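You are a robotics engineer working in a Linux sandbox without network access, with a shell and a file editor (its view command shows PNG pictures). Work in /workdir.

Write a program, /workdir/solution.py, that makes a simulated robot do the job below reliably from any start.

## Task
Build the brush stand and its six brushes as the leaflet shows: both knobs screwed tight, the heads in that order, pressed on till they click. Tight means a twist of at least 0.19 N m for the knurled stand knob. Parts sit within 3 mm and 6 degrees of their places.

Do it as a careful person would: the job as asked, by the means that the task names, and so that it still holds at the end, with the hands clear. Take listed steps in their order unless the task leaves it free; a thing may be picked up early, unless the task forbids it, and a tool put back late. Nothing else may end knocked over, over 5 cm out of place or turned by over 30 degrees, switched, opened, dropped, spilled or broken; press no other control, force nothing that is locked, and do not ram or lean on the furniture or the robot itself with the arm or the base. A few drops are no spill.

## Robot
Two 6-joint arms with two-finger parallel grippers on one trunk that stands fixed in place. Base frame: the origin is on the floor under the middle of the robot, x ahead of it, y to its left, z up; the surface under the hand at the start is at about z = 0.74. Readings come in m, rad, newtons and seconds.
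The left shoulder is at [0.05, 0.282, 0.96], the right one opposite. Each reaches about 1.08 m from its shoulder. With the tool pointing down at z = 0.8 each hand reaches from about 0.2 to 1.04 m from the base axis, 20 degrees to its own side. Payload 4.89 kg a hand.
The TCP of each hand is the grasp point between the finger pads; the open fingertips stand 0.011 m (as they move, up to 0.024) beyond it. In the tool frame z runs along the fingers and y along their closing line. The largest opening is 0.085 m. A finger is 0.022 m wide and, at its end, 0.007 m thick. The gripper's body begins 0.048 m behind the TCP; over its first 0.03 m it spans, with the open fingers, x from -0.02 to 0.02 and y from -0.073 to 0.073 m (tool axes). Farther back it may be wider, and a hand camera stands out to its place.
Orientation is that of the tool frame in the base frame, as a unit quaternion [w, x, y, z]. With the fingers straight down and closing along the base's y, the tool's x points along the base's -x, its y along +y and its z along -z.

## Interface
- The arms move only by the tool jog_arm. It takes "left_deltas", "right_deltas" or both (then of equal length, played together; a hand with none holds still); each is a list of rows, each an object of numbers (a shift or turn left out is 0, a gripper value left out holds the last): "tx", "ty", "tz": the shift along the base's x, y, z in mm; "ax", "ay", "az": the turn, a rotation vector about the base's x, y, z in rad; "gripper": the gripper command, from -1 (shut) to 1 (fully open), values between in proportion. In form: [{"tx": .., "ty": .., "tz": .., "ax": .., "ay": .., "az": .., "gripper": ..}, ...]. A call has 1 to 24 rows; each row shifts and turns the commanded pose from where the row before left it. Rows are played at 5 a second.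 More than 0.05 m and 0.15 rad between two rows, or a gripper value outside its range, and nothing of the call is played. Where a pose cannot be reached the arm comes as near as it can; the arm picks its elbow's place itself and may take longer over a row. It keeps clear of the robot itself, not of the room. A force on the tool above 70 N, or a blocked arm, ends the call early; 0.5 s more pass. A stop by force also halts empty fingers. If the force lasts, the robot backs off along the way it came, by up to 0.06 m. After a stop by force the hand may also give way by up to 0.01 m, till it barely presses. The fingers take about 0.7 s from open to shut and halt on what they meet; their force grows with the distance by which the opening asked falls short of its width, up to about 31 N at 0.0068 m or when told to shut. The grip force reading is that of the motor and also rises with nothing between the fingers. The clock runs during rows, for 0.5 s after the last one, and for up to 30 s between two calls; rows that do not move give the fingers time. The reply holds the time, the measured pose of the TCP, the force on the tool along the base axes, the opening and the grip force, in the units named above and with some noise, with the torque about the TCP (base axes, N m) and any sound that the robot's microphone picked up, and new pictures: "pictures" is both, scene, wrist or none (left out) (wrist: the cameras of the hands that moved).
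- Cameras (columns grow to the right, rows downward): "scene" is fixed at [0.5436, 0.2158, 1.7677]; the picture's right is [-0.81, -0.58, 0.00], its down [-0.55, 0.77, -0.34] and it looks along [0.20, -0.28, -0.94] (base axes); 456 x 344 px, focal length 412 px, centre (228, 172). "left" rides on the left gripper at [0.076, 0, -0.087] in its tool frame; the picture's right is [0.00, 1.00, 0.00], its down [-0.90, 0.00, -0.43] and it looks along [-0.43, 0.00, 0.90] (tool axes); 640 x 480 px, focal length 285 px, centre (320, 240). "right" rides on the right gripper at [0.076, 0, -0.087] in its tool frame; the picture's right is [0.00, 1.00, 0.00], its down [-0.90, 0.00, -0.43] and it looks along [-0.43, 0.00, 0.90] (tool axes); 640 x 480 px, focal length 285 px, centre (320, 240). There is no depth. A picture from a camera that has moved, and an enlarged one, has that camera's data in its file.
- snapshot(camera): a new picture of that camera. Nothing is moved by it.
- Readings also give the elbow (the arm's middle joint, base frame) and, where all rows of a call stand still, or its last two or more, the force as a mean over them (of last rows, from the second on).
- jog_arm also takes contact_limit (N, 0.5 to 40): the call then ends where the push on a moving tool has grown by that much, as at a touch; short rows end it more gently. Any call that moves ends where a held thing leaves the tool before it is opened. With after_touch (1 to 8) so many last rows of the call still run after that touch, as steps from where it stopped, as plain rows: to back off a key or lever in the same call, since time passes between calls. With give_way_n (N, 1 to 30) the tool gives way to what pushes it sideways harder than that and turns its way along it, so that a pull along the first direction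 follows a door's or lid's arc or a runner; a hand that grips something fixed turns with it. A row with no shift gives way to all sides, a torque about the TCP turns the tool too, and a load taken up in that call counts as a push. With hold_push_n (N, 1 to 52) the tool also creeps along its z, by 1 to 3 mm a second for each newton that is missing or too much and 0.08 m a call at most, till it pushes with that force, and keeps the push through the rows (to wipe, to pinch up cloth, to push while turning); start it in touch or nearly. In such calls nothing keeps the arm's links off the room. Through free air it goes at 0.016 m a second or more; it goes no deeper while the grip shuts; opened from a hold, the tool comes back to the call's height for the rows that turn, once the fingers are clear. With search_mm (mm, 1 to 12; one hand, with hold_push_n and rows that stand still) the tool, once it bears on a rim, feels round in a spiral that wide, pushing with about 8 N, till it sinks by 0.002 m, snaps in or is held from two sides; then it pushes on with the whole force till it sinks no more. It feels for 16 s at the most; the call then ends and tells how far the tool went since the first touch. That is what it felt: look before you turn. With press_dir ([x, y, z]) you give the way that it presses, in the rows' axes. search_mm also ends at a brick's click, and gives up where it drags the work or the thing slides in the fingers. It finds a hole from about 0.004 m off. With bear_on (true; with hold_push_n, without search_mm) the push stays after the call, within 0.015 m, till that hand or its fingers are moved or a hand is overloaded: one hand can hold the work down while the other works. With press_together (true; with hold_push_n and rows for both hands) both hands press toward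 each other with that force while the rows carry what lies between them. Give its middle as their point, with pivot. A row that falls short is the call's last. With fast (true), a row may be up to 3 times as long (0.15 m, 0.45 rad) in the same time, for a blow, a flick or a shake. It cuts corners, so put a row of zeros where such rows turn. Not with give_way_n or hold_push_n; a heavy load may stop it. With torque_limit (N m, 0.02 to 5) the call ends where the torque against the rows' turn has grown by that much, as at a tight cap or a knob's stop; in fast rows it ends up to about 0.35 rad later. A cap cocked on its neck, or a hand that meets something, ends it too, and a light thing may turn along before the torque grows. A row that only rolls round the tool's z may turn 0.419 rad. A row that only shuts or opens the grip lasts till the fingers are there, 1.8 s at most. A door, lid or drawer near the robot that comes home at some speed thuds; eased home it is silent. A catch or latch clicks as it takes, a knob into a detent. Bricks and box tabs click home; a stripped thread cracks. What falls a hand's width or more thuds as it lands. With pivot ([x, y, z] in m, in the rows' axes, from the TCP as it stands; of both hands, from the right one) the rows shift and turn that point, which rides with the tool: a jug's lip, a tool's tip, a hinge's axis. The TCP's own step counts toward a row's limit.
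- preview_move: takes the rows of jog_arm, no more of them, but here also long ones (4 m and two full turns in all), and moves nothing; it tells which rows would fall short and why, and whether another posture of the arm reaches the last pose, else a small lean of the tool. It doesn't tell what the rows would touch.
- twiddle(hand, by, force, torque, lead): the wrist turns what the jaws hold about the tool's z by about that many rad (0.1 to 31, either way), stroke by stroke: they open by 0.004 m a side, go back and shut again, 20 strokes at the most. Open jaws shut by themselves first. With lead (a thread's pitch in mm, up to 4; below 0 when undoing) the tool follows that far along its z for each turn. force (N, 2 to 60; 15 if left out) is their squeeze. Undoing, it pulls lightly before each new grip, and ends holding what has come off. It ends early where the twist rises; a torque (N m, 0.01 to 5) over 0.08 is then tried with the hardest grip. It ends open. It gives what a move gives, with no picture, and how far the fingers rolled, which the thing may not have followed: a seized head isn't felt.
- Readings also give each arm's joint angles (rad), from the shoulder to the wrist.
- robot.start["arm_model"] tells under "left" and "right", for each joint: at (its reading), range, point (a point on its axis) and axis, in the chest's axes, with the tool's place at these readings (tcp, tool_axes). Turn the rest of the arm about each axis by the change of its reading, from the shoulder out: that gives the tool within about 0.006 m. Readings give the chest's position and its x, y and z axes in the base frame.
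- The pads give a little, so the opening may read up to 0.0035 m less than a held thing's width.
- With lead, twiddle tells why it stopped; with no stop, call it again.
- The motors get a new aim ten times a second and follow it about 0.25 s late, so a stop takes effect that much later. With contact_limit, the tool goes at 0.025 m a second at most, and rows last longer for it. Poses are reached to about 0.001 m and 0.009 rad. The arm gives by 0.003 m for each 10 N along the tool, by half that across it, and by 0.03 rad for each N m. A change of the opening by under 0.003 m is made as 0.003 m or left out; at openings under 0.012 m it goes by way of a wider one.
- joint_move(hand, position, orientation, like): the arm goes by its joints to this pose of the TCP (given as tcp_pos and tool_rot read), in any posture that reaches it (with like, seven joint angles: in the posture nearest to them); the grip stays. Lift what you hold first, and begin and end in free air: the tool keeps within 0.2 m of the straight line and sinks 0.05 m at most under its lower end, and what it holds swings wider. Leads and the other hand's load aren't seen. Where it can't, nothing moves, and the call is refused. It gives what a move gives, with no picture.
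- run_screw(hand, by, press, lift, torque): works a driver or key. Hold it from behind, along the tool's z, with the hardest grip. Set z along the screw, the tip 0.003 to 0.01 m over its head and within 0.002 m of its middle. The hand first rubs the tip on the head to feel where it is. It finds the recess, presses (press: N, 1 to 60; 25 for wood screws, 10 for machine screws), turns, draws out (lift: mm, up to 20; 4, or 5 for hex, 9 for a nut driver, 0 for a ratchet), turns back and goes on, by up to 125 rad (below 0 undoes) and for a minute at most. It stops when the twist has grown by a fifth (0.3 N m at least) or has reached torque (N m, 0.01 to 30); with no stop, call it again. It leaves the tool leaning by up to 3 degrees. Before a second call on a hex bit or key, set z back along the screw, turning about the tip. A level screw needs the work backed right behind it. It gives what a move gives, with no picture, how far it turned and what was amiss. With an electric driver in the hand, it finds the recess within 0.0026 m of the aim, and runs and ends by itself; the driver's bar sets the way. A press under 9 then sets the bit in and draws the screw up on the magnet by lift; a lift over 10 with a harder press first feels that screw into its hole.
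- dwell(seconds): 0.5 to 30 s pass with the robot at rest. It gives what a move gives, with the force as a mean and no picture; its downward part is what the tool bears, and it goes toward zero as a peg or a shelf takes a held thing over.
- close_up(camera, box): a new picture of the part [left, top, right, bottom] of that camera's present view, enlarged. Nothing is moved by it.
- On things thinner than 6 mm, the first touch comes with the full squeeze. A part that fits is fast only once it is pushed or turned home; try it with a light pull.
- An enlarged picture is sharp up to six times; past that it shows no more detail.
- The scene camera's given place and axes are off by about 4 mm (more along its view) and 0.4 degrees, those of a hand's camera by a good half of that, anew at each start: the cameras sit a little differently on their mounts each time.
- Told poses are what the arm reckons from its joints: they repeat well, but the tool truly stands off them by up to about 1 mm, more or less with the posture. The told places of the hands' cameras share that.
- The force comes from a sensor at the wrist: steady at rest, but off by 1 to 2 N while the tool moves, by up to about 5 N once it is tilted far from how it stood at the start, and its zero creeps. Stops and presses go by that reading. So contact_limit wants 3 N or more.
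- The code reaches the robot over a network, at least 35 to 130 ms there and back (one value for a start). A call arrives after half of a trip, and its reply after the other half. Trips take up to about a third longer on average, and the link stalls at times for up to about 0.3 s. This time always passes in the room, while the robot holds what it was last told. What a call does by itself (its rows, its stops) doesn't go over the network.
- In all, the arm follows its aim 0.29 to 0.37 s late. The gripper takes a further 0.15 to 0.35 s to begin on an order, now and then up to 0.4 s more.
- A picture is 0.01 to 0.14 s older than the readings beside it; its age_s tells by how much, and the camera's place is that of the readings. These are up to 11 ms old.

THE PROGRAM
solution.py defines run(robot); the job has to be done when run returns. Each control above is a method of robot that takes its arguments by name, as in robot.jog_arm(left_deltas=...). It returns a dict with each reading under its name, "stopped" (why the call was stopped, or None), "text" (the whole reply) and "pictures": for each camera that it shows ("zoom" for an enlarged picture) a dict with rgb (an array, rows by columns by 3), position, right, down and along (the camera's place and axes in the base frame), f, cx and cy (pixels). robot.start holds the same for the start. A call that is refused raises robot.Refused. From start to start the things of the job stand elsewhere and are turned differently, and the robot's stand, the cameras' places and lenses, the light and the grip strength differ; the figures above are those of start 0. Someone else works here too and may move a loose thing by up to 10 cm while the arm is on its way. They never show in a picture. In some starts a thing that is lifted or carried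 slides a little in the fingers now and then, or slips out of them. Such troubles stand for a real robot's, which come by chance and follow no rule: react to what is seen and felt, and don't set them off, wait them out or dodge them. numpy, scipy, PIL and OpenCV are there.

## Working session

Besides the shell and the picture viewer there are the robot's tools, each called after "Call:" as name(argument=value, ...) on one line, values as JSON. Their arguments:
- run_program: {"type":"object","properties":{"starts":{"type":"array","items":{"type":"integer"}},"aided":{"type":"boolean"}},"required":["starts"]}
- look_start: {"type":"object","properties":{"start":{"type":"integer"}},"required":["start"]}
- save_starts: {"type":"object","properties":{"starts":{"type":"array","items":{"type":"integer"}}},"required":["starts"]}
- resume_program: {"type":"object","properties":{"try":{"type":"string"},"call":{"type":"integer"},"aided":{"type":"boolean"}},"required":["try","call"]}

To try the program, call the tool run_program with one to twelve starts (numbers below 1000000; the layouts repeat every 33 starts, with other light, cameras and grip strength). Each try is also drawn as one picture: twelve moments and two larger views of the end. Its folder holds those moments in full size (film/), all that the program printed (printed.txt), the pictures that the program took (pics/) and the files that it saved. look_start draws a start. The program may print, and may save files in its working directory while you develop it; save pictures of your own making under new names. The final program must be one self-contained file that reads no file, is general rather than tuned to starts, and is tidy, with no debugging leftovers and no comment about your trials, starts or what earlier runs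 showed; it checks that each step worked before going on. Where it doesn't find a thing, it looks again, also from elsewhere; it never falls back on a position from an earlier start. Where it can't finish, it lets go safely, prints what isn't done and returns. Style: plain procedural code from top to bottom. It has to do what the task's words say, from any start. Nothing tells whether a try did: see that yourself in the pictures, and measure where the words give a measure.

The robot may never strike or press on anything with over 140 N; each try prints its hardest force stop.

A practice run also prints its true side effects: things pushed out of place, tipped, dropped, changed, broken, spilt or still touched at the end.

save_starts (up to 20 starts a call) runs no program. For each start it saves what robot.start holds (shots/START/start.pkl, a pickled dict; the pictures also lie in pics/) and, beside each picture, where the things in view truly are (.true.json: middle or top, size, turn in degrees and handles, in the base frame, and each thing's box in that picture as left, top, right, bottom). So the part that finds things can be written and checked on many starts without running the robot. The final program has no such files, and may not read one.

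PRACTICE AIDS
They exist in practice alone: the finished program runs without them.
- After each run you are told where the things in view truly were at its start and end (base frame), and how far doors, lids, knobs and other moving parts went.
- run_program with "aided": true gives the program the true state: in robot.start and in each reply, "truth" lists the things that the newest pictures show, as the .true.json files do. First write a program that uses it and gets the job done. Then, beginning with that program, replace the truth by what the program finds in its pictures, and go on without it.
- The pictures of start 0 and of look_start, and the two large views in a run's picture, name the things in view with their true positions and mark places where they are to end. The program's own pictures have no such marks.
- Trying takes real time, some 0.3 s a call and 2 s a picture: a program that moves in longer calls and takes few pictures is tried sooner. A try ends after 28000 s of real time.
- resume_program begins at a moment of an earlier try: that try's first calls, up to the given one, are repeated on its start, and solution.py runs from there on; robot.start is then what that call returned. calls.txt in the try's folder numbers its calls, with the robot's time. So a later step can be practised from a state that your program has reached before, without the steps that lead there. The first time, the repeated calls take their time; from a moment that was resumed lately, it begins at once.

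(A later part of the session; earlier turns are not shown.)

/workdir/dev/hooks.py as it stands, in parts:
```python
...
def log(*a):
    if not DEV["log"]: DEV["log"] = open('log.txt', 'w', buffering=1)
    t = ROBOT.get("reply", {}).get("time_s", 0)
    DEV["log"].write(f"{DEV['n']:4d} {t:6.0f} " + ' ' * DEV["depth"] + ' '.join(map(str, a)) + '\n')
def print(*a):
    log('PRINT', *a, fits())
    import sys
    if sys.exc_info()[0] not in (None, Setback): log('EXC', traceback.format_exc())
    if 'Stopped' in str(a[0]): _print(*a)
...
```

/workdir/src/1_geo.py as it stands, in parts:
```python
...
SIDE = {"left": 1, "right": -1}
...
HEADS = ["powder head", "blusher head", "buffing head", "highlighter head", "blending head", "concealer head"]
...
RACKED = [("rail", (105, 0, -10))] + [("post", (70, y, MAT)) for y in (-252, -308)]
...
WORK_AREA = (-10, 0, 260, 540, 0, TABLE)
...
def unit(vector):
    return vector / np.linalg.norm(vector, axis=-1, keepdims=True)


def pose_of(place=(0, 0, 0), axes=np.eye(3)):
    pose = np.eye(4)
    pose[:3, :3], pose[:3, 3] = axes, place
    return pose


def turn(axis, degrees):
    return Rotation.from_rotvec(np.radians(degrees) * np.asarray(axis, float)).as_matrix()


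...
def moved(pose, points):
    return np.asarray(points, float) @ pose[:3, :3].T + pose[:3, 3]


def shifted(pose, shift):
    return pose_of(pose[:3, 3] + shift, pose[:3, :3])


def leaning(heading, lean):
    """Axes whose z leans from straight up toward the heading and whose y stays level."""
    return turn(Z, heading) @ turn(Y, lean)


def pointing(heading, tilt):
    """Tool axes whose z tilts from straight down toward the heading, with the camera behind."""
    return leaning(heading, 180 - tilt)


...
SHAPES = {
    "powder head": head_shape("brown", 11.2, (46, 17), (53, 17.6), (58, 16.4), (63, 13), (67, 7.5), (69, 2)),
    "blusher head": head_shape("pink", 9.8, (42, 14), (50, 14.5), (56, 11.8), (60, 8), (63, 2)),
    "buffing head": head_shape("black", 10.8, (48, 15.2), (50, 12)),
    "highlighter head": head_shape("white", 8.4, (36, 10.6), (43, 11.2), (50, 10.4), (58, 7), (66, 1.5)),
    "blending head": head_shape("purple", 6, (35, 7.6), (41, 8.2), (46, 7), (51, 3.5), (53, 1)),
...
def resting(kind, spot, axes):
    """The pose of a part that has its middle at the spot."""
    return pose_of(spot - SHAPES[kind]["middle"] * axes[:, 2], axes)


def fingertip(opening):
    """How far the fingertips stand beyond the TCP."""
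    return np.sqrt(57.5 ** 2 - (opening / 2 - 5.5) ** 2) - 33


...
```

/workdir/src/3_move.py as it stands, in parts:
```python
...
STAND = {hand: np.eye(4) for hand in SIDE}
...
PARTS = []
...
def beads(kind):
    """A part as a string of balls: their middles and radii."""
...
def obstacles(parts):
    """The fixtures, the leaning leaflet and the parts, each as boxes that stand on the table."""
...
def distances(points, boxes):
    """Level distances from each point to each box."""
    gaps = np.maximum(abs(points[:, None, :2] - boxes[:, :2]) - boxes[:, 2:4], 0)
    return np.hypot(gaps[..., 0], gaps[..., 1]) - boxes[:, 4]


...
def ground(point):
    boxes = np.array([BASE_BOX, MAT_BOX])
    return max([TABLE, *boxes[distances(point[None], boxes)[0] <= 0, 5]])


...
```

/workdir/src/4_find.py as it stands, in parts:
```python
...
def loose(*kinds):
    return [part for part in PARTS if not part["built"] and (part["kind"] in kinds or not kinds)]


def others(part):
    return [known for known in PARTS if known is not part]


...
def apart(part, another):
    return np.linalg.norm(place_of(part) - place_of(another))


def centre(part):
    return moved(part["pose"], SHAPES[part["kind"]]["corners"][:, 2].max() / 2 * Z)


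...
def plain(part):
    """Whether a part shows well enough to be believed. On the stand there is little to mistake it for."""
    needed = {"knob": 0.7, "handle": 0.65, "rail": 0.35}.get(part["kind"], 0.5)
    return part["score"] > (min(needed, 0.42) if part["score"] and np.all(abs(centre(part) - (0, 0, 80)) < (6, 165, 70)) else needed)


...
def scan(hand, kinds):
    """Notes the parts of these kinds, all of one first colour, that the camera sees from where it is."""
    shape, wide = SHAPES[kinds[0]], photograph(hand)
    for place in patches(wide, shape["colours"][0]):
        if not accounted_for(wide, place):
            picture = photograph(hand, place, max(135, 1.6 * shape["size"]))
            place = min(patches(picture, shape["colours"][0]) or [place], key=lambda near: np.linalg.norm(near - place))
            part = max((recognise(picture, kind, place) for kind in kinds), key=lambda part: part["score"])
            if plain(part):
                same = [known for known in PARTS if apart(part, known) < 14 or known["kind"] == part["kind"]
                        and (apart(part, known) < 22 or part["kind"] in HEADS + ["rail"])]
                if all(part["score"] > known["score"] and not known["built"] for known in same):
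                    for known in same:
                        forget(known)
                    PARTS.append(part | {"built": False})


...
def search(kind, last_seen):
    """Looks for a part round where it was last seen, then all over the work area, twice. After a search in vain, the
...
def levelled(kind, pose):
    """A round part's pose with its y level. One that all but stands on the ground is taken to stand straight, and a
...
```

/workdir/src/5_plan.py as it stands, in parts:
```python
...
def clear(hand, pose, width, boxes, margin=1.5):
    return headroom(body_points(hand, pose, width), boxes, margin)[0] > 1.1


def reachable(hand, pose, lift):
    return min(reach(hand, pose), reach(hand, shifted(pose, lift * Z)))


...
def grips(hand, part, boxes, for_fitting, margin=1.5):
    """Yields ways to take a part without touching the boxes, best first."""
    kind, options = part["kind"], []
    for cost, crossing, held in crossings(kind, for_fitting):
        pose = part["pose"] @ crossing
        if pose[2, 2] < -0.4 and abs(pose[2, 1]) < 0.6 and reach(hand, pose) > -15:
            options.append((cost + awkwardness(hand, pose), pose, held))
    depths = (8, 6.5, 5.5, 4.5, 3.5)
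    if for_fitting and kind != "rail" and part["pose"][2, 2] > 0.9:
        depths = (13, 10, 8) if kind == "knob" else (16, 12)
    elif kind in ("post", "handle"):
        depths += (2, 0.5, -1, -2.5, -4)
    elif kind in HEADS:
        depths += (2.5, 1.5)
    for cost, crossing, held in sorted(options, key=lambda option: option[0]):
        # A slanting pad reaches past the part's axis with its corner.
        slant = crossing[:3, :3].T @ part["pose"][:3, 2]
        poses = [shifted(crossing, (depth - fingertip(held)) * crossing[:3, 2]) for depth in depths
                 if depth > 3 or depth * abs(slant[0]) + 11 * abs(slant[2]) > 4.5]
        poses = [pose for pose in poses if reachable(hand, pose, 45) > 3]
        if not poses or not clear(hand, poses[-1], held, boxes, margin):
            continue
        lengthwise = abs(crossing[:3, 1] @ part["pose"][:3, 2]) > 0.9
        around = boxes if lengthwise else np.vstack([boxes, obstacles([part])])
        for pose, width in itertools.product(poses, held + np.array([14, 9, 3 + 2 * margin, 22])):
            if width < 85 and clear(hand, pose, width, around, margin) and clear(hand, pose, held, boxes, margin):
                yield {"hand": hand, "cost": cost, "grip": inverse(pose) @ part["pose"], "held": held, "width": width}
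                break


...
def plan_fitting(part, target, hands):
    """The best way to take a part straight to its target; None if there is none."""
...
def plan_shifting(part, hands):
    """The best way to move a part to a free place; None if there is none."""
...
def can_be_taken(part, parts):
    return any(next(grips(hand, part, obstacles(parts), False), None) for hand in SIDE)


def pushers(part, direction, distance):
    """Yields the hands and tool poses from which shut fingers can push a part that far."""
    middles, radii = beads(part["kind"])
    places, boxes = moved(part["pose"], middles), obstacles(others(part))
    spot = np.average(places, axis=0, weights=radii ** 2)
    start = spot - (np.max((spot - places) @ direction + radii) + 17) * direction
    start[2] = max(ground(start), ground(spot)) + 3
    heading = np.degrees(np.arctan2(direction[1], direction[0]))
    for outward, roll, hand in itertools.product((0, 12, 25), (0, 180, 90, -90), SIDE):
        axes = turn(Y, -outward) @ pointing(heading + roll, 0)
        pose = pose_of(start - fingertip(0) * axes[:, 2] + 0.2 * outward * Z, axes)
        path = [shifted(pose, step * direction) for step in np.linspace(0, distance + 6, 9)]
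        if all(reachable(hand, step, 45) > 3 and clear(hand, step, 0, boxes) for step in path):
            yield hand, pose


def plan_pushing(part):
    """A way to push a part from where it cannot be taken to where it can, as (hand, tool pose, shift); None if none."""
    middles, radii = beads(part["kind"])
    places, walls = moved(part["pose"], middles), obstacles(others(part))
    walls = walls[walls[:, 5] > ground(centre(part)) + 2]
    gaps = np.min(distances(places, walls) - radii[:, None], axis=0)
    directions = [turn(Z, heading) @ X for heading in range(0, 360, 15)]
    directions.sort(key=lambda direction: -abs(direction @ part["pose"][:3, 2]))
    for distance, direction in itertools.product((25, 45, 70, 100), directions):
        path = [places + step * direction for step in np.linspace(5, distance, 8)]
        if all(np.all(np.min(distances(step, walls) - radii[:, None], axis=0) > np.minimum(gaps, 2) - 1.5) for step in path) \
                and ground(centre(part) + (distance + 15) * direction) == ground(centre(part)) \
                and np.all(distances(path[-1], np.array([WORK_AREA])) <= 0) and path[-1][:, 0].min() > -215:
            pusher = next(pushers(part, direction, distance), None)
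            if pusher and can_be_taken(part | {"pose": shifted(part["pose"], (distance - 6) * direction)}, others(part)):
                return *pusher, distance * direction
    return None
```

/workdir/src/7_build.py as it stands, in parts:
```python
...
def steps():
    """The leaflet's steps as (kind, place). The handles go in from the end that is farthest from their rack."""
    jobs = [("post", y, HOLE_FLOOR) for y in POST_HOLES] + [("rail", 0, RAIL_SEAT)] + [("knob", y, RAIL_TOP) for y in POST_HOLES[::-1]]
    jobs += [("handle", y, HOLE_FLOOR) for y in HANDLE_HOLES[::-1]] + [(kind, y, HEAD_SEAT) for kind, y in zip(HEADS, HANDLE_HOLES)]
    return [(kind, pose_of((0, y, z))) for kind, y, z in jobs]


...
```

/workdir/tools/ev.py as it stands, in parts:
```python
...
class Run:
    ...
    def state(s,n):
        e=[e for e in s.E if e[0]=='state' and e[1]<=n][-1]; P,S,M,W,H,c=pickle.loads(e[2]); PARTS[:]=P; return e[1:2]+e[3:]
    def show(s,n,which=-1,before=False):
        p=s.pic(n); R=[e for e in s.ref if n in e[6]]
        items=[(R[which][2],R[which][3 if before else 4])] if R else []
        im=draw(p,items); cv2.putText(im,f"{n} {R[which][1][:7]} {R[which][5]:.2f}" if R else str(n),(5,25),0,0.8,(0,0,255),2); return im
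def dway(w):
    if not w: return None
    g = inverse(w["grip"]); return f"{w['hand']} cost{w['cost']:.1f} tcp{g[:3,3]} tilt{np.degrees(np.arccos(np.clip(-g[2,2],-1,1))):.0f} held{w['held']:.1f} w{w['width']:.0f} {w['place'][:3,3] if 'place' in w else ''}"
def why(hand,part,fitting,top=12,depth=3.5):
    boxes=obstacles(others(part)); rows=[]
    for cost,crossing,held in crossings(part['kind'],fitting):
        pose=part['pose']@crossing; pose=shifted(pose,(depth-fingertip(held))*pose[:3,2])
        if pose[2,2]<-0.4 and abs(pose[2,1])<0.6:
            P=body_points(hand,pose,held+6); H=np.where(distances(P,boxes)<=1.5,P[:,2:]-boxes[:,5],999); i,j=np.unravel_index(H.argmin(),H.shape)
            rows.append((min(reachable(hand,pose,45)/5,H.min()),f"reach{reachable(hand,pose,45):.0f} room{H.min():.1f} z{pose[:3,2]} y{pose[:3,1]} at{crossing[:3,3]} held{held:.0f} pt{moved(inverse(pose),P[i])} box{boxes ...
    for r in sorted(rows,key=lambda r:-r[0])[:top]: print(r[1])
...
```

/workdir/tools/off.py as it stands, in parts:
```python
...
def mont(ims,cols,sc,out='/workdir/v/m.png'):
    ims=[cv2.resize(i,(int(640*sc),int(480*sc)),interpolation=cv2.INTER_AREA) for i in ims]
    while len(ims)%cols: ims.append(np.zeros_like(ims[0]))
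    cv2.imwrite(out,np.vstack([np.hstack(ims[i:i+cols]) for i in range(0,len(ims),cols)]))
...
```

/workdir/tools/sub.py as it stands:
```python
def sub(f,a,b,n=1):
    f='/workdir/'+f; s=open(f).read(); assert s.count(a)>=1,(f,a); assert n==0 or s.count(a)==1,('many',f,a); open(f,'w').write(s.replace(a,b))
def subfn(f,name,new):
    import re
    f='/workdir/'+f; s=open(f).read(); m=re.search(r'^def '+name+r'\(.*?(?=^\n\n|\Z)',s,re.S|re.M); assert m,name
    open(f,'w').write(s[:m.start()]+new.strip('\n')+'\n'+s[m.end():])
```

```bash
cd /workdir
cp -r src dev/src_044
cat > /tmp/e.py <<'E'
exec(open('/workdir/tools/sub.py').read())
sub('src/4_find.py','''    if plain(part):
        part.update(pose=levelled(kind, pose), measured=hand)
''','''    if plain(part):
        part.update(pose=levelled(kind, pose), measured=hand)
        # No two parts are in one place: such a one was noted twice.
        PARTS[:] = [known for known in PARTS if known is part or known["built"] or apart(known, part) > 12]
''')
sub('src/5_plan.py','''        slant = crossing[:3, :3].T @ part["pose"][:3, 2]
        poses = [shifted(crossing, (depth - fingertip(held)) * crossing[:3, 2]) for depth in depths
                 if depth > 3 or depth * abs(slant[0]) + 11 * abs(slant[2]) > 4.5]
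''','''        slant = abs(crossing[:3, :3].T @ part["pose"][:3, 2])
        lengthwise = slant[1] > 0.9
        poses = [shifted(crossing, (depth - fingertip(held)) * crossing[:3, 2]) for depth in depths
                 if depth > 3 or lengthwise or depth * slant[0] + 11 * slant[2] > 4.5]
''')
sub('src/5_plan.py','''        lengthwise = abs(crossing[:3, 1] @ part["pose"][:3, 2]) > 0.9
''','')
E
cat tools/sub.py; python3 /tmp/e.py
cat > /tmp/a.py <<'E'
exec(open('/workdir/tools/ev.py').read().split("if __name__")[0])
import time
r=Run('044_start402'); print(r.state(890))
p=loose('concealer head')[0]; p['pose']=levelled(p['kind'],pose_of((-45.5,-26.7,-10.4),leaning(-100,94.9))); print(p['pose'][:3,3],p['pose'][:3,2], STAND['right'][:3,3])
why('right',p,False,6,1.5)
t=time.time(); print(dway(plan_shifting(p,SIDE)),time.time()-t)
E
python3 /tmp/a.py; python3 tools/ev.py 044_start402 2 0.8 892 894
```

```text
def sub(f,a,b,n=1):
    f='/workdir/'+f; s=open(f).read(); assert s.count(a)>=1,(f,a); assert n==0 or s.count(a)==1,('many',f,a); open(f,'w').write(s.replace(a,b))
def subfn(f,name,new):
    import re
    f='/workdir/'+f; s=open(f).read(); m=re.search(r'^def '+name+r'\(.*?(?=^\n\n|\Z)',s,re.S|re.M); assert m,name
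    open(f,'w').write(s[:m.start()]+new.strip('\n')+'\n'+s[m.end():])
(889, 'concealer head', np.float64(-110.0))
[-45.5 -26.7 -10.4] [-0.17 -0.98 -0.09] [815.57 -99.74 777.86]
reach157 room3.0 z[ 0.19  0.05 -0.98] y[-0.01  1.    0.05] at[ 0.52 -2.95 22.5 ] held45 pt[ 11.   -32.    20.91] box[-30.   0. 171. 370.   0. -20.]
reach123 room1.7 z[ 0.35  0.02 -0.94] y[-0.01  1.    0.02] at[ 1.03 -2.82 22.5 ] held45 pt[ 11.   -32.    20.91] box[-30.   0. 171. 370.   0. -20.]
reach98 room1.3 z[ 0.51 -0.01 -0.86] y[ 0.01  1.   -0.01] at[ 0.   0.  22.5] held45 pt[11.   32.   20.91] box[-30.   0. 171. 370.   0. -20.]
reach2 room1.3 z[ 0.51 -0.01 -0.86] y[-0.01 -1.    0.01] at[ 0.   0.  22.5] held45 pt[-11.   -32.    20.91] box[-30.   0. 171. 370.   0. -20.]
reach2 room-0.1 z[ 0.51 -0.01 -0.86] y[-0.01 -1.    0.01] at[ 1.5 -2.6 22.5] held45 pt[-11.   -32.    20.91] box[-30.   0. 171. 370.   0. -20.]
reach96 room-0.1 z[ 0.51 -0.01 -0.86] y[ 0.01  1.   -0.01] at[ 1.5 -2.6 22.5] held45 pt[11.   32.   20.91] box[-30.   0. 171. 370.   0. -20.]
right cost5.7 tcp[-18.61  -6.33  22.5 ] tilt90 held45.0 w59 [-174.86  -29.62  -11.32] 7.702343702316284
```

View /workdir/v/m.png

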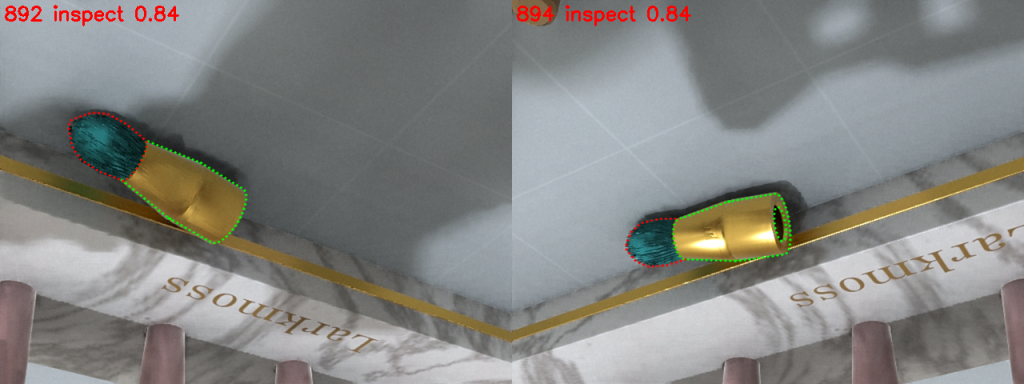

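```bash
cd /workdir; cat > /tmp/e.py <<'E'
exec(open('/workdir/tools/sub.py').read())
subfn('src/5_plan.py','pushers','''
def pushers(part, direction, distance):
    """Yields the hands and tool poses from which shut fingers can push a part that far."""
    middles, radii = beads(part["kind"])
    places, boxes = moved(part["pose"], middles), obstacles(others(part))
    spot = np.average(places, axis=0, weights=radii ** 2)
    behind = spot - (np.max((spot - places) @ direction + radii) + 17) * direction
    heading = np.degrees(np.arctan2(direction[1], direction[0]))
    leans = [(0, 0), (12, 0), (25, 0), (0, 30), (0, -30), (-15, 40), (-15, -40)]
    for (outward, sideways), aside, roll in itertools.product(leans, (0, 6, -6), (0, 180, 90, -90)):
        axes = turn(Y, -outward) @ turn(X, sideways) @ pointing(heading + roll, 0)
        tip = behind + aside * np.cross(Z, direction)
        tip[2] = max(ground(tip), ground(spot)) + 3 + 11 * abs(axes[2, 0]) + 6.5 * abs(axes[2, 1])
        path = [pose_of(tip - fingertip(0) * axes[:, 2] + step * direction, axes) for step in np.linspace(0, distance + 6, 9)]
        hands = [hand for hand in SIDE if tip[2] < spot[2] + 0.7 * radii.max() and all(reachable(hand, step, 45) > 3 for step in path[::8])]
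        for hand in hands:
            if all(clear(hand, step, 0, boxes) for step in path):
                yield hand, path[0]
''')
subfn('src/5_plan.py','plan_pushing','''
def plan_pushing(part):
    """A way to push a part from where it cannot be taken to where it can, or else toward the stand's nearer end, as
    (hand, tool pose, shift); None if there is none."""
    middles, radii = beads(part["kind"])
    places, walls, level = moved(part["pose"], middles), obstacles(others(part)), ground(centre(part))
    walls = walls[walls[:, 5] > level + 2]
    gaps = np.min(distances(places, walls) - radii[:, None], axis=0)
    directions = [turn(Z, heading) @ X for heading in range(0, 360, 15)]
    directions.sort(key=lambda direction: -abs(direction @ part["pose"][:3, 2]))
    outward = None
    for distance in (25, 45, 70, 100):
        feasible = []
        for direction in directions:
            path = [places + step * direction for step in np.linspace(5, distance, 8)]
            free = all(np.all(np.min(distances(step, walls) - radii[:, None], axis=0) > np.minimum(gaps, 2) - 1.5) for step in path)
            inside = np.all(distances(path[-1], np.array([WORK_AREA])) <= 0) and path[-1][:, 0].min() > -215
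            even = ground(centre(part) + (distance + 15) * direction) == level
            pusher = free and inside and even and next(pushers(part, direction, distance), None)
            if pusher and can_be_taken(part | {"pose": shifted(part["pose"], (distance - 6) * direction)}, others(part)):
                return *pusher, distance * direction
            if pusher:
                feasible.append(direction)
                if direction[1] * np.sign(centre(part)[1]) > 0.9 and abs(centre(part)[1]) < 190:
                    outward = *pusher, distance * direction
        directions = feasible
    return outward
''')
E
python3 /tmp/e.py
cat > dev/mc2.py <<'E'
exec(open('/workdir/tools/ev.py').read().split("if __name__")[0])
import time
rng=np.random.default_rng(int(sys.argv[1])); out=[]
ZONES={'front':(-65,-40,-200,200),'top':(-35,35,-170,170),'behind':(42,130,-200,200),'end':(-40,90,180,235)}
def settle(kind,zone):
    while True:
        a=ZONES[zone]; xy=np.array([rng.uniform(*a[:2]),rng.uniform(*a[2:])*rng.choice([1,-1])]); g=ground(np.append(xy,0))
        up=kind=='knob' and rng.random()<0.7
        rmax=SHAPES[kind]['corners'][:,0].max()
        if up: pose=resting(kind,np.append(xy,g+9),leaning(0,180*(rng.random()<0.15)))
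        elif kind=='knob': pose=resting(kind,np.append(xy,g+12.75),leaning(rng.uniform(0,360),90))
        else:
            lean=90-np.degrees(np.arctan((rmax-7.9)/48)) if kind in HEADS else 90
            pose=resting(kind,np.append(xy,g+(7.9+14*np.cos(np.radians(lean)) if kind in HEADS else rmax)),leaning(rng.uniform(0,360) if rng.random()<.5 else rng.choice([90,-90])+rng.normal(0,15),lean))
        m,r=beads(kind); walls=obstacles([p for p in PARTS if p['kind'] in ('post','handle') or not p['built']]); walls=walls[walls[:,5]>g+2]
        for k in range(30):
            P=moved(pose,m); D=distances(P,walls)-r[:,None]; i,j=np.unravel_index(D.argmin(),D.shape)
            if D.min()>-0.2: break
            e=0.01; grad=np.array([distances(P[i:i+1]+e*a,walls[j:j+1])[0,0]-distances(P[i:i+1],walls[j:j+1])[0,0] for a in (X,Y)])
            if np.linalg.norm(grad)<1e-6: break
            pose=shifted(pose,np.append(unit(grad),0)*min(-D.min(),3))
        if D.min()>-0.2 and all(ground(p)==g for p in P[[0,len(P)*2//3]]): return pose,D.min()
for k in range(int(sys.argv[2])):
    y0=rng.uniform(-100,100); zone=rng.choice(sys.argv[3].split(','))
    for h in SIDE: STAND[h]=pose_of((816,y0,778))
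    S=steps(); n=rng.choice([3,4,4,6,9,11,12,13,14,15,16,14,15,16]); kind,target=S[n]
    PARTS[:]=[{'kind':a,'pose':p,'built':True,'score':1} for a,p in S[:n]]+[{'kind':a,'pose':pose_of(p),'built':False,'score':1} for a,p in RACKED[3:][max(n-4,0):]]
    pose,gap=settle(kind,zone); part={'kind':kind,'pose':pose,'built':False,'score':1}; PARTS.append(part); t=time.process_time()
    res='fit' if plan_fitting(part,target,SIDE) else 'shift' if plan_shifting(part,SIDE) else 'push' if plan_pushing(part) else 'NONE'
    print(res,zone,kind[:4],k,round(y0),centre(part).round(),pose[:3,2].round(2),f'gap{gap:.0f} {time.process_time()-t:.0f}s',flush=True)
    out.append((res,y0,list(PARTS))); pickle.dump(out,open(f'/workdir/dev/mc{sys.argv[1]}.pk','wb'))
E
export OMP_NUM_THREADS=1 OPENBLAS_NUM_THREADS=1; (timeout 560 python3 dev/mc2.py 11 80 front > /tmp/m11.txt 2>&1 &) ; timeout 560 python3 dev/mc2.py 12 80 top,behind,end > /tmp/m12.txt 2>&1; cat /tmp/m11.txt /tmp/m12.txt | awk '{print $2,$1}' | sort | uniq -c; grep -hE "^(NONE|push)" /tmp/m11.txt /tmp/m12.txt
```

```text
      1 behind NONE
      6 behind fit
      3 behind push
     11 behind shift
      6 end fit
     13 end shift
      7 front fit
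      6 front push
     31 front shift
     16 top NONE
      3 top shift
push front buff 1 -86 [-51. 100.  -8.] [-0.21  0.97  0.15] gap0 66s
push front hand 11 71 [-59. -76. -13.] [-0.32  0.95  0.  ] gap1 23s
push front hand 16 11 [-60.  44. -13.] [-0.37 -0.93  0.  ] gap-0 22s
push front blen 21 -17 [-56. -60. -12.] [0.56 0.83 0.01] gap0 72s
push front hand 32 -89 [-56.  98. -13.] [ 0.15 -0.99  0.  ] gap5 18s
push front hand 43 -63 [-65.  24. -13.] [ 0.33 -0.95  0.  ] gap6 17s
NONE top knob 6 83 [  7. -72.   9.] [0. 0. 1.] gap60 12s
push behind hand 9 23 [ 67. 165. -13.] [0.08 1.   0.  ] gap15 5s
NONE top powd 10 53 [27. 69. 15.] [-0.28 -0.94  0.2 ] gap1 15s
NONE top blus 13 39 [-20. -88.  12.] [-0.05  0.99  0.14] gap-0 22s
NONE top hand 17 -45 [27. 61.  7.] [0.05 1.   0.  ] gap12 8s
NONE behind high 18 -80 [ 49.  92. -10.] [-0.03  1.    0.07] gap-0 27s
NONE top knob 23 67 [ -26. -104.    9.] [0. 0. 1.] gap34 12s
NONE top conc 24 -62 [-13. 112.   8.] [0.42 0.91 0.  ] gap-0 30s
NONE top blen 25 -13 [  28. -123.    8.] [0.22 0.98 0.01] gap4 22s
NONE top high 26 81 [ 21. 113.  10.] [-0.43 -0.9   0.07] gap-0 17s
NONE top blen 31 36 [ 21. 123.   8.] [0.08 1.   0.01] gap5 25s
NONE top conc 39 -57 [23. 58.  8.] [-0.22  0.98  0.  ] gap8 36s
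push behind knob 41 -79 [ 85. 186.  -7.] [0.94 0.35 0.  ] gap28 10s
NONE top knob 42 25 [ -22. -163.    9.] [0. 0. 1.] gap-0 10s
NONE top high 45 28 [ -18. -124.   10.] [-0.16 -0.99  0.07] gap0 30s
NONE top hand 47 -49 [-7. 29.  7.] [-0.31  0.95  0.  ] gap65 6s
push behind hand 49 -74 [ 63.  97. -13.] [-0.17  0.98  0.  ] gap2 14s
NONE top knob 50 56 [-10. -61.   9.] [0. 0. 1.] gap71 14s
NONE top hand 54 57 [ 21. -10.   7.] [-0.02 -1.    0.  ] gap7 7s
NONE top conc 55 19 [-22.  36.   8.] [ 0.16 -0.99  0.  ] gap6 42s
```

```bash
cd /workdir; for s in 1 357 361 405 416; do grep -A8 "forced no" runs/044_start$s/log.txt | grep -E "inspect|bear_down" | cut -c1-150; done; echo; awk '$1>=312 && $1<=450' runs/044_start402/log.txt | cut -c1-150 | grep -vE "plan_f|recover"
```

```text
 614   1386  inspect -> left highlighter head True 0.77 [  0.1 -22.   89.2] h-164 l0.6 
 622   1400   bear_down -> 180.9:3 180.8:7 180.7:10 180.4:13 176.6:10 
 630   1415  inspect -> left highlighter head True 0.72 [ -0.1 -21.9  85.8] h-5 l0.3 
 705   1507  inspect -> right blending head True 0.94 [ -0.  -66.2  90.3] h-109 l1.9 
 713   1522   bear_down -> 166.0:4 165.8:6 165.2:9 164.5:12 160.4:9 
 720   1531  inspect -> left blending head True 0.93 [  0.1 -66.1  85.2] h-93 l0.3 
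 542   1164  inspect -> right powder head True 0.79 [  0.1 109.9  91.1] h92 l0.3 
 551   1179   bear_down -> 183.6:3 183.4:7 183.0:8 182.3:11 181.8:13 177.5:10 
 558   1190  inspect -> left powder head True 0.76 [  0.4 109.9  85. ] h162 l0.2 
 548   1264  inspect -> right powder head True 0.79 [ -0.4 110.9  90.6] h-52 l0.8 
 557   1280   bear_down -> 183.8:3 183.5:7 183.0:9 182.4:11 181.9:13 177.7:10 
 564   1289  inspect -> left powder head True 0.79 [  0.2 109.7  84.7] h105 l0.3 
 631   1384  inspect -> right buffing head True 0.86 [ 0.2 21.8 90.9] h8 l0.4 
 640   1402   bear_down -> 165.5:5 165.2:8 164.7:10 164.0:12 163.3:15 159.4:12 
 647   1412  inspect -> left buffing head True 0.81 [ 0.2 21.8 85.2] h-69 l0.4 

 312    786  inspect -> right handle True 0.88 [   0.2 -110.1  -10.6] h-134 l0.4 
 312    786 fit -> True 
 312    786 fit handle y-66 ======
 316    795  inspect -> right handle True 0.97 [-49.8 310.  -20.8] h-154 l0.2 
 321    804  grasp -> 0.86[ 0.2 -0.2 -0. ]0.0 open13.7 tool[-55.5 309.7  71.4] z[ 70.5   7.3 -70.6] y[-10.2  99.5   0.2] 
 323    805  grip  0.84[ 0.  -0.4  0.5]0.1 
 325    811  grip  0.96[0.  0.  0.4]0.1 
 329    820  side handle ['0.81', '0.82'] [-0.5  0.   7.7] swing-0.6
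 329    820 PRINT Setback: the handle cannot be brought to its place as it is held 
 332    828   grip CHANGED 0.98[ 0.  -0.3 -6.8]0.1 [-49.5 309.2  25.8] h160 l0.7
 336    836   side handle ['0.35', '0.50'] [-1.8 -0.2  0.3] swing9.6
 341    844   press -> [-48.9 310.6 -13.5] h-136 l0.7 F[ 2.3 -1.9  8.3] open13.7 
 343    846   grip  0.54[ 0.  -0.2  3.1]0.1 
 347    854   side handle ['0.96', '0.95'] [1.3 0.1 0.5] swing-8.9
 352    863   press -> [-49.7 310.6 -19.6] h-153 l0.3 F[-0.1 -1.6  9.3] open13.7 
 355    866  set_down -> handle [-49.7 310.6 -19.6] h-153 l0.3 for [-49.8 310.  -20.8] h-154 l0.2 
 355    866 fit handle y-66 ======
 359    872  inspect -> right handle True 0.97 [-49.9 310.2 -20.3] h-145 l0.2 
 364    881  grasp -> 0.93[-0.4 -0.1 -0. ]0.1 open14.1 tool[-56.6 309.5  73. ] z[ 71.    6.2 -70.1] y[-8.6 99.6  0.1] 
 366    883  grip  0.99[ 0.  -0.  -0.3]0.0 
 368    889  grip  0.97[-0.   0.4 -0.8]0.0 
 372    898  side handle ['0.81', '0.82'] [ 0.2 -0.   6.1] swing-0.7
 372    898 PRINT Setback: the handle cannot be brought to its place as it is held 
 375    905   grip CHANGED 0.94[-0.   0.6 -6. ]0.1 [-50.1 310.   25.7] h-147 l0.4
 379    913   side handle ['0.96', '0.96'] [-0.2 -0.  -0.8] swing-1.7
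 385    923   press -> [-49.5 310.  -21.4] h-160 l0.3 F[ 0.8 -1.6  9.4] open13.7 
 388    927  set_down -> handle [-49.5 310.  -21.4] h-160 l0.3 for [-49.9 310.2 -20.3] h-145 l0.2 
 388    927 fit handle y-66 ======
 392    933  inspect -> right handle True 0.98 [-50.1 310.3 -20.5] h-143 l0.2 
 397    942  grasp -> 0.73[-0.5  0.2 -0. ]0.1 open13.7 tool[-56.4 309.9  72.5] z[ 70.3   8.7 -70.6] y[-12.7  99.2  -0.5] 
 399    944  grip  0.68[-0.   0.   0.3]0.1 
 401    949  grip  0.97[-0.   0.5 -0. ]0.1 
 405    959  side handle ['0.81', '0.80'] [-0.2 -0.   5.6] swing-0.3
 405    959 PRINT Setback: the handle cannot be brought to its place as it is held 
 408    965   grip CHANGED 0.68[-0.   0.3 -5.1]0.0 [-50.6 310.3  27.1] h-172 l0.2
 412    974   side handle ['0.91', '0.91'] [-0.1 -0.  -1.1] swing-0.3
 418    984   press -> [-49.8 309.8 -21.4] h164 l0.2 F[ 0.1 -2.2  9.5] open13.7 
 421    987  set_down -> handle [-49.8 309.8 -21.4] h164 l0.2 for [-50.1 310.3 -20.5] h-143 l0.2 
 421    987 fit handle y-66 ======
 425    994  inspect -> right handle True 0.97 [-50.1 310.3 -20.3] h-146 l0.3 
 430   1003  grasp -> 0.93[ 0.1 -0.2  0. ]0.1 open14.1 tool[-56.3 309.7  71.8] z[ 70.7   4.6 -70.6] y[-6.3 99.8  0.3] 
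 432   1005  grip  1.00[ 0.  -0.4  1.4]0.0 
 434   1011  grip  0.95[ 0.   0.3 -0.1]0.1 
 438   1020  side handle ['0.85', '0.87'] [-1.  -0.   0.2] swing0.7
 444   1032  press -> [  0.1 -66.4 -10.2] h152 l0.1 F[-0.1 -2.   9.5] open14.1 
```

```bash
cd /workdir; awk '$1>=404 && $1<=442' runs/044_start37/log.txt | cut -c1-150 | grep -vE "plan_f|recover"; echo; awk '$1>=562 && $1<=626' runs/044_start416/log.txt | cut -c1-150 | grep -vE "plan_f|recover"; awk '$1>=246 && $1<=300' runs/044_start405/log.txt | cut -c1-150 | grep -vE "plan_f|recover"
```

```text
 404    881  inspect -> right handle True 0.81 [  0.5 -66.4 -10.7] h161 l0.4 
 404    881 fit -> True 
 404    881 fit handle y-22 ======
 410    895  inspect -> left handle True 0.96 [  9.5 250.1 -20.7] h-20 l0.2 
 415    903  grasp -> 0.91[ 0.2 -0.3 -0. ]0.1 open13.7 tool[  3.3 250.5  72. ] z[ 70.1   0.1 -71.3] y[  0.3 100.    0.4] 
 417    904  grip  0.97[ 0.  -0.3  2.9]0.0 
 419    910  grip  0.90[ 0.  -0.4  0.9]0.0 
 423    918  side handle ['0.84', '0.80'] [0.5 0.  4. ] swing-1.6
 423    918 PRINT Setback: the handle cannot be brought to its place as it is held 
 426    924   grip CHANGED 0.98[ 0.  -0.1 -2.4]0.0 [  9.1 250.4  30.2] h-40 l0.4
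 430    933   side handle ['1.00', '1.00'] [ 0.1  0.  -2. ] swing1.3
 436    943   press -> [  9.8 249.8 -21.5] h171 l0.3 F[-1.4  0.2  9.2] open13.7 
 439    947  set_down -> handle [  9.8 249.8 -21.5] h171 l0.3 for [  9.5 250.1 -20.7] h-20 l0.2 
 439    947 fit handle y-22 ======

 562   1272  inspect -> left blusher head True 0.89 [-0.2 66.  85.2] h-46 l0.7 
 562   1272 fit -> True cpu6.3
 562   1272 fit buffing head y22 ======
 567   1283  inspect -> right buffing head True 0.88 [   6.9 -481.9  -29.7] h-166 l82.1 
 571   1292   inspect -> right handle True 0.91 [  0.4  21.6 -10.6] h129 l0.1 
 571   1292  sighted -> [ 0.3 21.8 85. ] h0 l0.0 
 576   1303  grasp -> 0.92[-0.3  0.1 -0. ]0.1 open16.4 tool[  -0.1 -483.4  -10.6] z[ 27.    6.5 -96.1] y[ 22.7 -97.4  -0.2] 
 578   1304  grip  0.58[-0.1  0.2  2.2]0.0 
 581   1315  grip  0.44[0.  0.3 1.5]0.0 
 585   1323  side buffing head ['0.77', '0.77'] [-0.4 -0.   0.7] swing0.9
 591   1332  press -> [ 0.2 21.1 92.1] h-146 l0.3 F[ 2.9 -2.   9.8] open16.4 
 593   1333  grip  0.45[ 0.  -0.   1.1]0.0 
 597   1341  side buffing head ['0.78', '0.78'] [-0.7 -0.   0.3] swing0.8
 601   1348  press -> [ 0.4 21.5 92.1] h143 l0.1 F[ 2.9 -1.8  9.4] open16.4 
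 603   1349  grip  0.47[0.  0.2 0.3]0.0 
 606   1354  press -> [ 2.1 21.5 95.4] h-161 l0.5 F[ 2.1 -1.9 10.3] open16.4 
 608   1354  grip  0.48[0.  0.2 0.4]0.0 
 612   1360  press -> [ 1.3 22.8 95.2] h-142 l0.1 F[ 2.8 -1.9  9.4] open16.4 
 614   1361  grip  0.46[0.  0.2 0.4]0.0 
 618   1367  press -> [-1.6 22.7 95.4] h-167 l0.4 F[ 2.7 -1.8 10.7] open16.4 
 620   1368  grip  0.48[0.  0.2 0.3]0.0 
 624   1374  press -> [-1.2 21.7 91.1] h-157 l0.5 F[ 2.8 -1.9 10.6] open16.4 
 624   1374  PRINT forced no click buffing head
 246    554 fit knob y155 ======
 250    561  inspect -> right knob True 1.00 [ -88.2 -401.9  -20. ] h0 l180.0 
 250    561  get_at knob
 250    561   plan_shifting -> knob ['left', 'right'] right cost0.4 tcp[-12.4   0.   -8.4] tilt135 held25.5 w34 
 250    561   plan_shifting -> knob ['right'] right cost0.4 tcp[-12.4   0.   -8.4] tilt135 held25.5 w34 
 255    572   grasp -> 0.00[-0.4 -0.1  0. ]0.0 open25.3 tool[ -76.5 -402.1  -12.6] z[-71.2   0.3 -70.2] y[ -0.1 100.    0.5] 
 257    574   grip  0.29[-0.   0.2  0.9]0.0 
 261    584   set_down -> knob [-171.5 -204.8   -7.1] h-45 l89.9 for [-171.4 -204.6   -6.3] h-45 l90.0 
 261    584 fit -> False 
 261    584 fit knob y155 ======
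 266    594  inspect -> right knob True 1.00 [-169.8 -202.3   -7.3] h-45 l88.4 
 266    594  get_at knob
 266    594   plan_shifting -> knob ['left', 'right'] right cost0.2 tcp[-13.1   0.   27.1] tilt45 held25.5 w40 
 266    594   plan_shifting -> knob ['right'] right cost0.2 tcp[-13.1   0.   27.1] tilt45 held25.5 w40 
 272    610   grasp -> 0.80[-0.   0.3  0. ]0.2 open25.9 tool[-151.2 -220.6    6.2] z[-48.4  49.1 -72.4] y[71.2 70.2 -0. ] 
 274    611   grip  0.57[0.2 0.2 0. ]0.0 
 278    621   set_down -> knob [-165.4 -151.   -20. ] h0 l0.0 for [-165. -151.  -19.] h0 l0.0 
 278    621 fit -> False 
 278    621 fit knob y155 ======
 283    633  inspect -> left knob True 0.99 [-164.4 -151.3  -20. ] h0 l0.0 
 287    640   inspect -> left stud True 0.94 [ -0.  154.7  52.4] h-48 l0.1 
 287    640  sighted -> [ -0.  154.7  53. ] h0 l0.0 
 292    652  grasp -> 0.97[-1.2 -0.1  0. ]0.0 open25.6 tool[-164.2 -151.     9.6] z[  -0.2   -0.6 -100. ] y[ -0.  100.   -0.6] 
 294    653  grip CHANGED 0.79[-0.   0.3 -2.1]0.0 [-164.6 -150.9   23.1] h154 l0.3
 296    657  grip  0.93[-0.  -0.   0.6]0.0 
 300    663  press -> [  1.  154.8  58. ] h-0 l0.3 F[-1.4  0.1  5.7] open25.6 
```

```bash
cd /workdir; cat > /tmp/a.py <<'E'
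exec(open('/workdir/tools/ev.py').read().split("if __name__")[0])
ims=[]
for run,ns in (('044_start402',(329,372,438,336)),('044_start37',(423,)),('044_start1',(455,))):
    r=Run(run)
    for n in ns:
        m=[e[6][0] for e in r.ref if e[1]=='look_from_side' and e[6][0]<=n][-1]; ims.append(r.show(m))
mont(ims,3,0.8)
E
python3 /tmp/a.py
```

```text
(no output)
```

View /workdir/v/m.png

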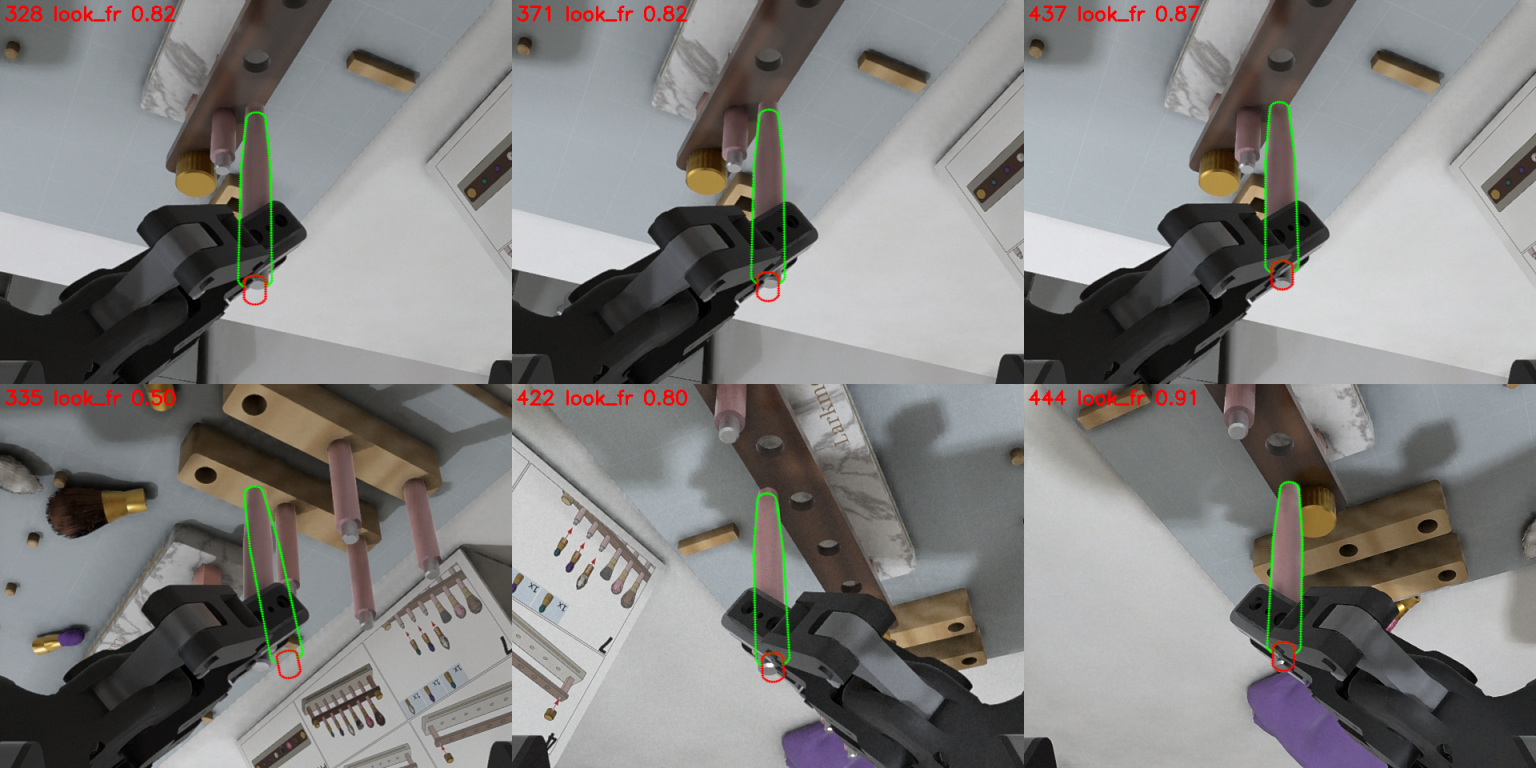

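```bash
cd /workdir; for f in runs/04[024]_*/log.txt; do awk '/ fit .*======/ {k=$4; h=($5=="head")} h && /press -> / {s=$0; sub(/.*press -> \[ */,"",s); sub(/\].*/,"",s); split(s,a," "); printf "%s %.0f\n", k, a[3]*2}' $f; done | awk '{c[$2/2]++} END {for (k in c) print k, c[k]}' | sort -n | tr '\n' ';'; echo;  for f in runs/04[024]_*/log.txt; do awk -v f=$f '/ fit .*======/ {if (n>1) print f,k,z; n=0; z=""; k=$4; h=($5=="head")} h && /press -> / {s=$0; sub(/.*press -> \[ */,"",s); sub(/\].*/,"",s); n++; z=z" | "s}' $f; done | cut -c6-200
```

```text
84 2;84.5 1;85.5 1;86 1;87 2;87.5 3;88 4;88.5 6;89 16;89.5 17;90 34;90.5 28;91 25;91.5 9;92 4;92.5 2;93 10;93.5 5;94 1;94.5 3;95 5;95.5 3;
040_start41/log.txt buffing  | -0.8 21.7 91.6 | -0.4 21.1 91. 
040_start46/log.txt powder  | 0.2 110.   95.1 | -0.1 109.8  88.9
042_start346/log.txt highlighter  | -0.1 -21.7  94.3 | -0.  -21.2  93.6 | 1.9 -21.2  93.4 | -0.1 -19.9  93.5 | -0.8 -20.4  93.4 | -1.8 -21.4  93.3 | -0.7 -22.8  88.8
042_start347/log.txt buffing  | -0.6 22.2 94.  | 0.4 22.  90.3
042_start355/log.txt buffing  | 0.5 21.9 93.  | -0.5 22.5 93.  | 0.6 22.1 93.1 | 0.6 22.8 93.2 | -1.  22.6 93.1 | -1.  21.9 93.  | -0.4 21.  86.8
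042_start359/log.txt powder  | -1.  110.1  91.8 | -0.6 111.2  90.9
042_start359/log.txt buffing  | -0.4 22.6 93.1 | -0.4 22.1 92.9 | 1.2 21.8 92.6 | -0.3 22.3 92.8 | -0.8 23.1 92.8 | -1.6 22.4 92.6 | -1.1 20.5 89.9
042_start359/log.txt blending  | -0.6 -65.3  94.8 | -0.1 -66.   90.3
044_start1/log.txt highlighter  | -0.  -22.3  95.7 | -0.2 -22.3  90.3
044_start357/log.txt powder  | -0.5 109.4  91.5 | 0.4 109.2  90.3
044_start357/log.txt blending  | 0.  -65.4  91.5 | -0.1 -64.9  91.4
044_start405/log.txt buffing  | -0.  21.7 91.8 | -1.1 22.  90.8
044_start416/log.txt buffing  | 0.2 21.1 92.1 | 0.4 21.5 92.1 | 2.1 21.5 95.4 | 1.3 22.8 95.2 | -1.6 22.7 95.4 | -1.2 21.7 91.1
```

```bash
cd /workdir; cat > /tmp/s.py <<'E'
import glob,re,sys,collections,numpy as np
D=collections.defaultdict(list)
for f in glob.glob('/workdir/runs/04[2-9]_*/log.txt')+glob.glob('/workdir/runs/05*/log.txt'):
    for l in open(f):
        m=re.search(r'inspect -> (\w+) (\w+)( head)? (True|False) ([\d.]+) \[\s*(\S+)\s+(\S+)\s+(\S+)\s*\]',l)
        if m:
            x,y,z=map(float,m.groups()[5:]); on=abs(x)<4 and abs(y)<160
            if float(m[5])>0.1: D[m[2],on].append((float(m[5]),f.split('/')[3],l.split()[0]))
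for k in sorted(D):
    v=sorted(D[k]); print(k,len(v),'med',v[len(v)//2][0],v[:3])
E
python3 /tmp/s.py
```

```text
('blending', False) 31 med 0.96 [(0.93, '044_start402', '736'), (0.94, '042_start346', '721'), (0.94, '042_start347', '706')]
('blending', True) 19 med 0.93 [(0.92, '042_start341', '752'), (0.92, '042_start347', '756'), (0.93, '042_start342', '727')]
('blusher', False) 23 med 0.94 [(0.87, '042_start352', '532'), (0.89, '042_start346', '542'), (0.9, '042_start348', '573')]
('blusher', True) 18 med 0.83 [(0.79, '042_start346', '589'), (0.79, '042_start352', '568'), (0.8, '042_start341', '616')]
('buffing', False) 25 med 0.88 [(0.79, '042_start341', '621'), (0.79, '042_start346', '593'), (0.81, '042_start352', '616')]
('buffing', True) 19 med 0.83 [(0.78, '044_start361', '650'), (0.78, '044_start37', '681'), (0.8, '042_start341', '656')]
('concealer', False) 43 med 0.95 [(0.39, '044_start402', '944'), (0.83, '044_start402', '883'), (0.83, '044_start402', '922')]
('concealer', True) 18 med 0.88 [(0.87, '044_start357', '826'), (0.87, '044_start361', '781'), (0.88, '042_start341', '791')]
('handle', False) 123 med 0.96 [(0.52, '042_start341', '416'), (0.87, '042_start358', '398'), (0.91, '042_start347', '362')]
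('handle', True) 227 med 0.89 [(0.79, '042_start342', '393'), (0.79, '042_start353', '365'), (0.8, '042_start346', '378')]
('highlighter', False) 25 med 0.83 [(0.67, '044_start361', '655'), (0.74, '042_start352', '693'), (0.76, '042_start352', '698')]
('highlighter', True) 19 med 0.72 [(0.63, '042_start352', '749'), (0.65, '042_start346', '702'), (0.66, '044_start357', '647')]
('knob', False) 84 med 0.99 [(0.13, '042_start342', '214'), (0.5, '042_start347', '306'), (0.9, '042_start342', '225')]
('knob', True) 39 med 0.82 [(0.71, '042_start359', '308'), (0.72, '044_start361', '255'), (0.73, '042_start360', '288')]
('post', False) 40 med 0.92 [(0.89, '042_start347', '153'), (0.89, '042_start357', '130'), (0.89, '044_start357', '130')]
('post', True) 84 med 0.89 [(0.84, '042_start352', '193'), (0.85, '042_start347', '188'), (0.85, '042_start355', '179')]
('powder', False) 21 med 0.93 [(0.87, '042_start353', '489'), (0.88, '044_start1', '462'), (0.9, '042_start347', '539')]
('powder', True) 20 med 0.81 [(0.76, '044_start361', '558'), (0.79, '042_start341', '564'), (0.79, '044_start361', '542')]
('rail', False) 22 med 0.69 [(0.56, '042_start348', '156'), (0.59, '042_start346', '173'), (0.59, '042_start358', '164')]
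('rail', True) 20 med 0.65 [(0.59, '044_start361', '209'), (0.61, '042_start348', '185'), (0.62, '042_start341', '193')]
('stud', True) 42 med 0.94 [(0.84, '044_start37', '304'), (0.89, '042_start342', '293'), (0.9, '042_start355', '353')]
```

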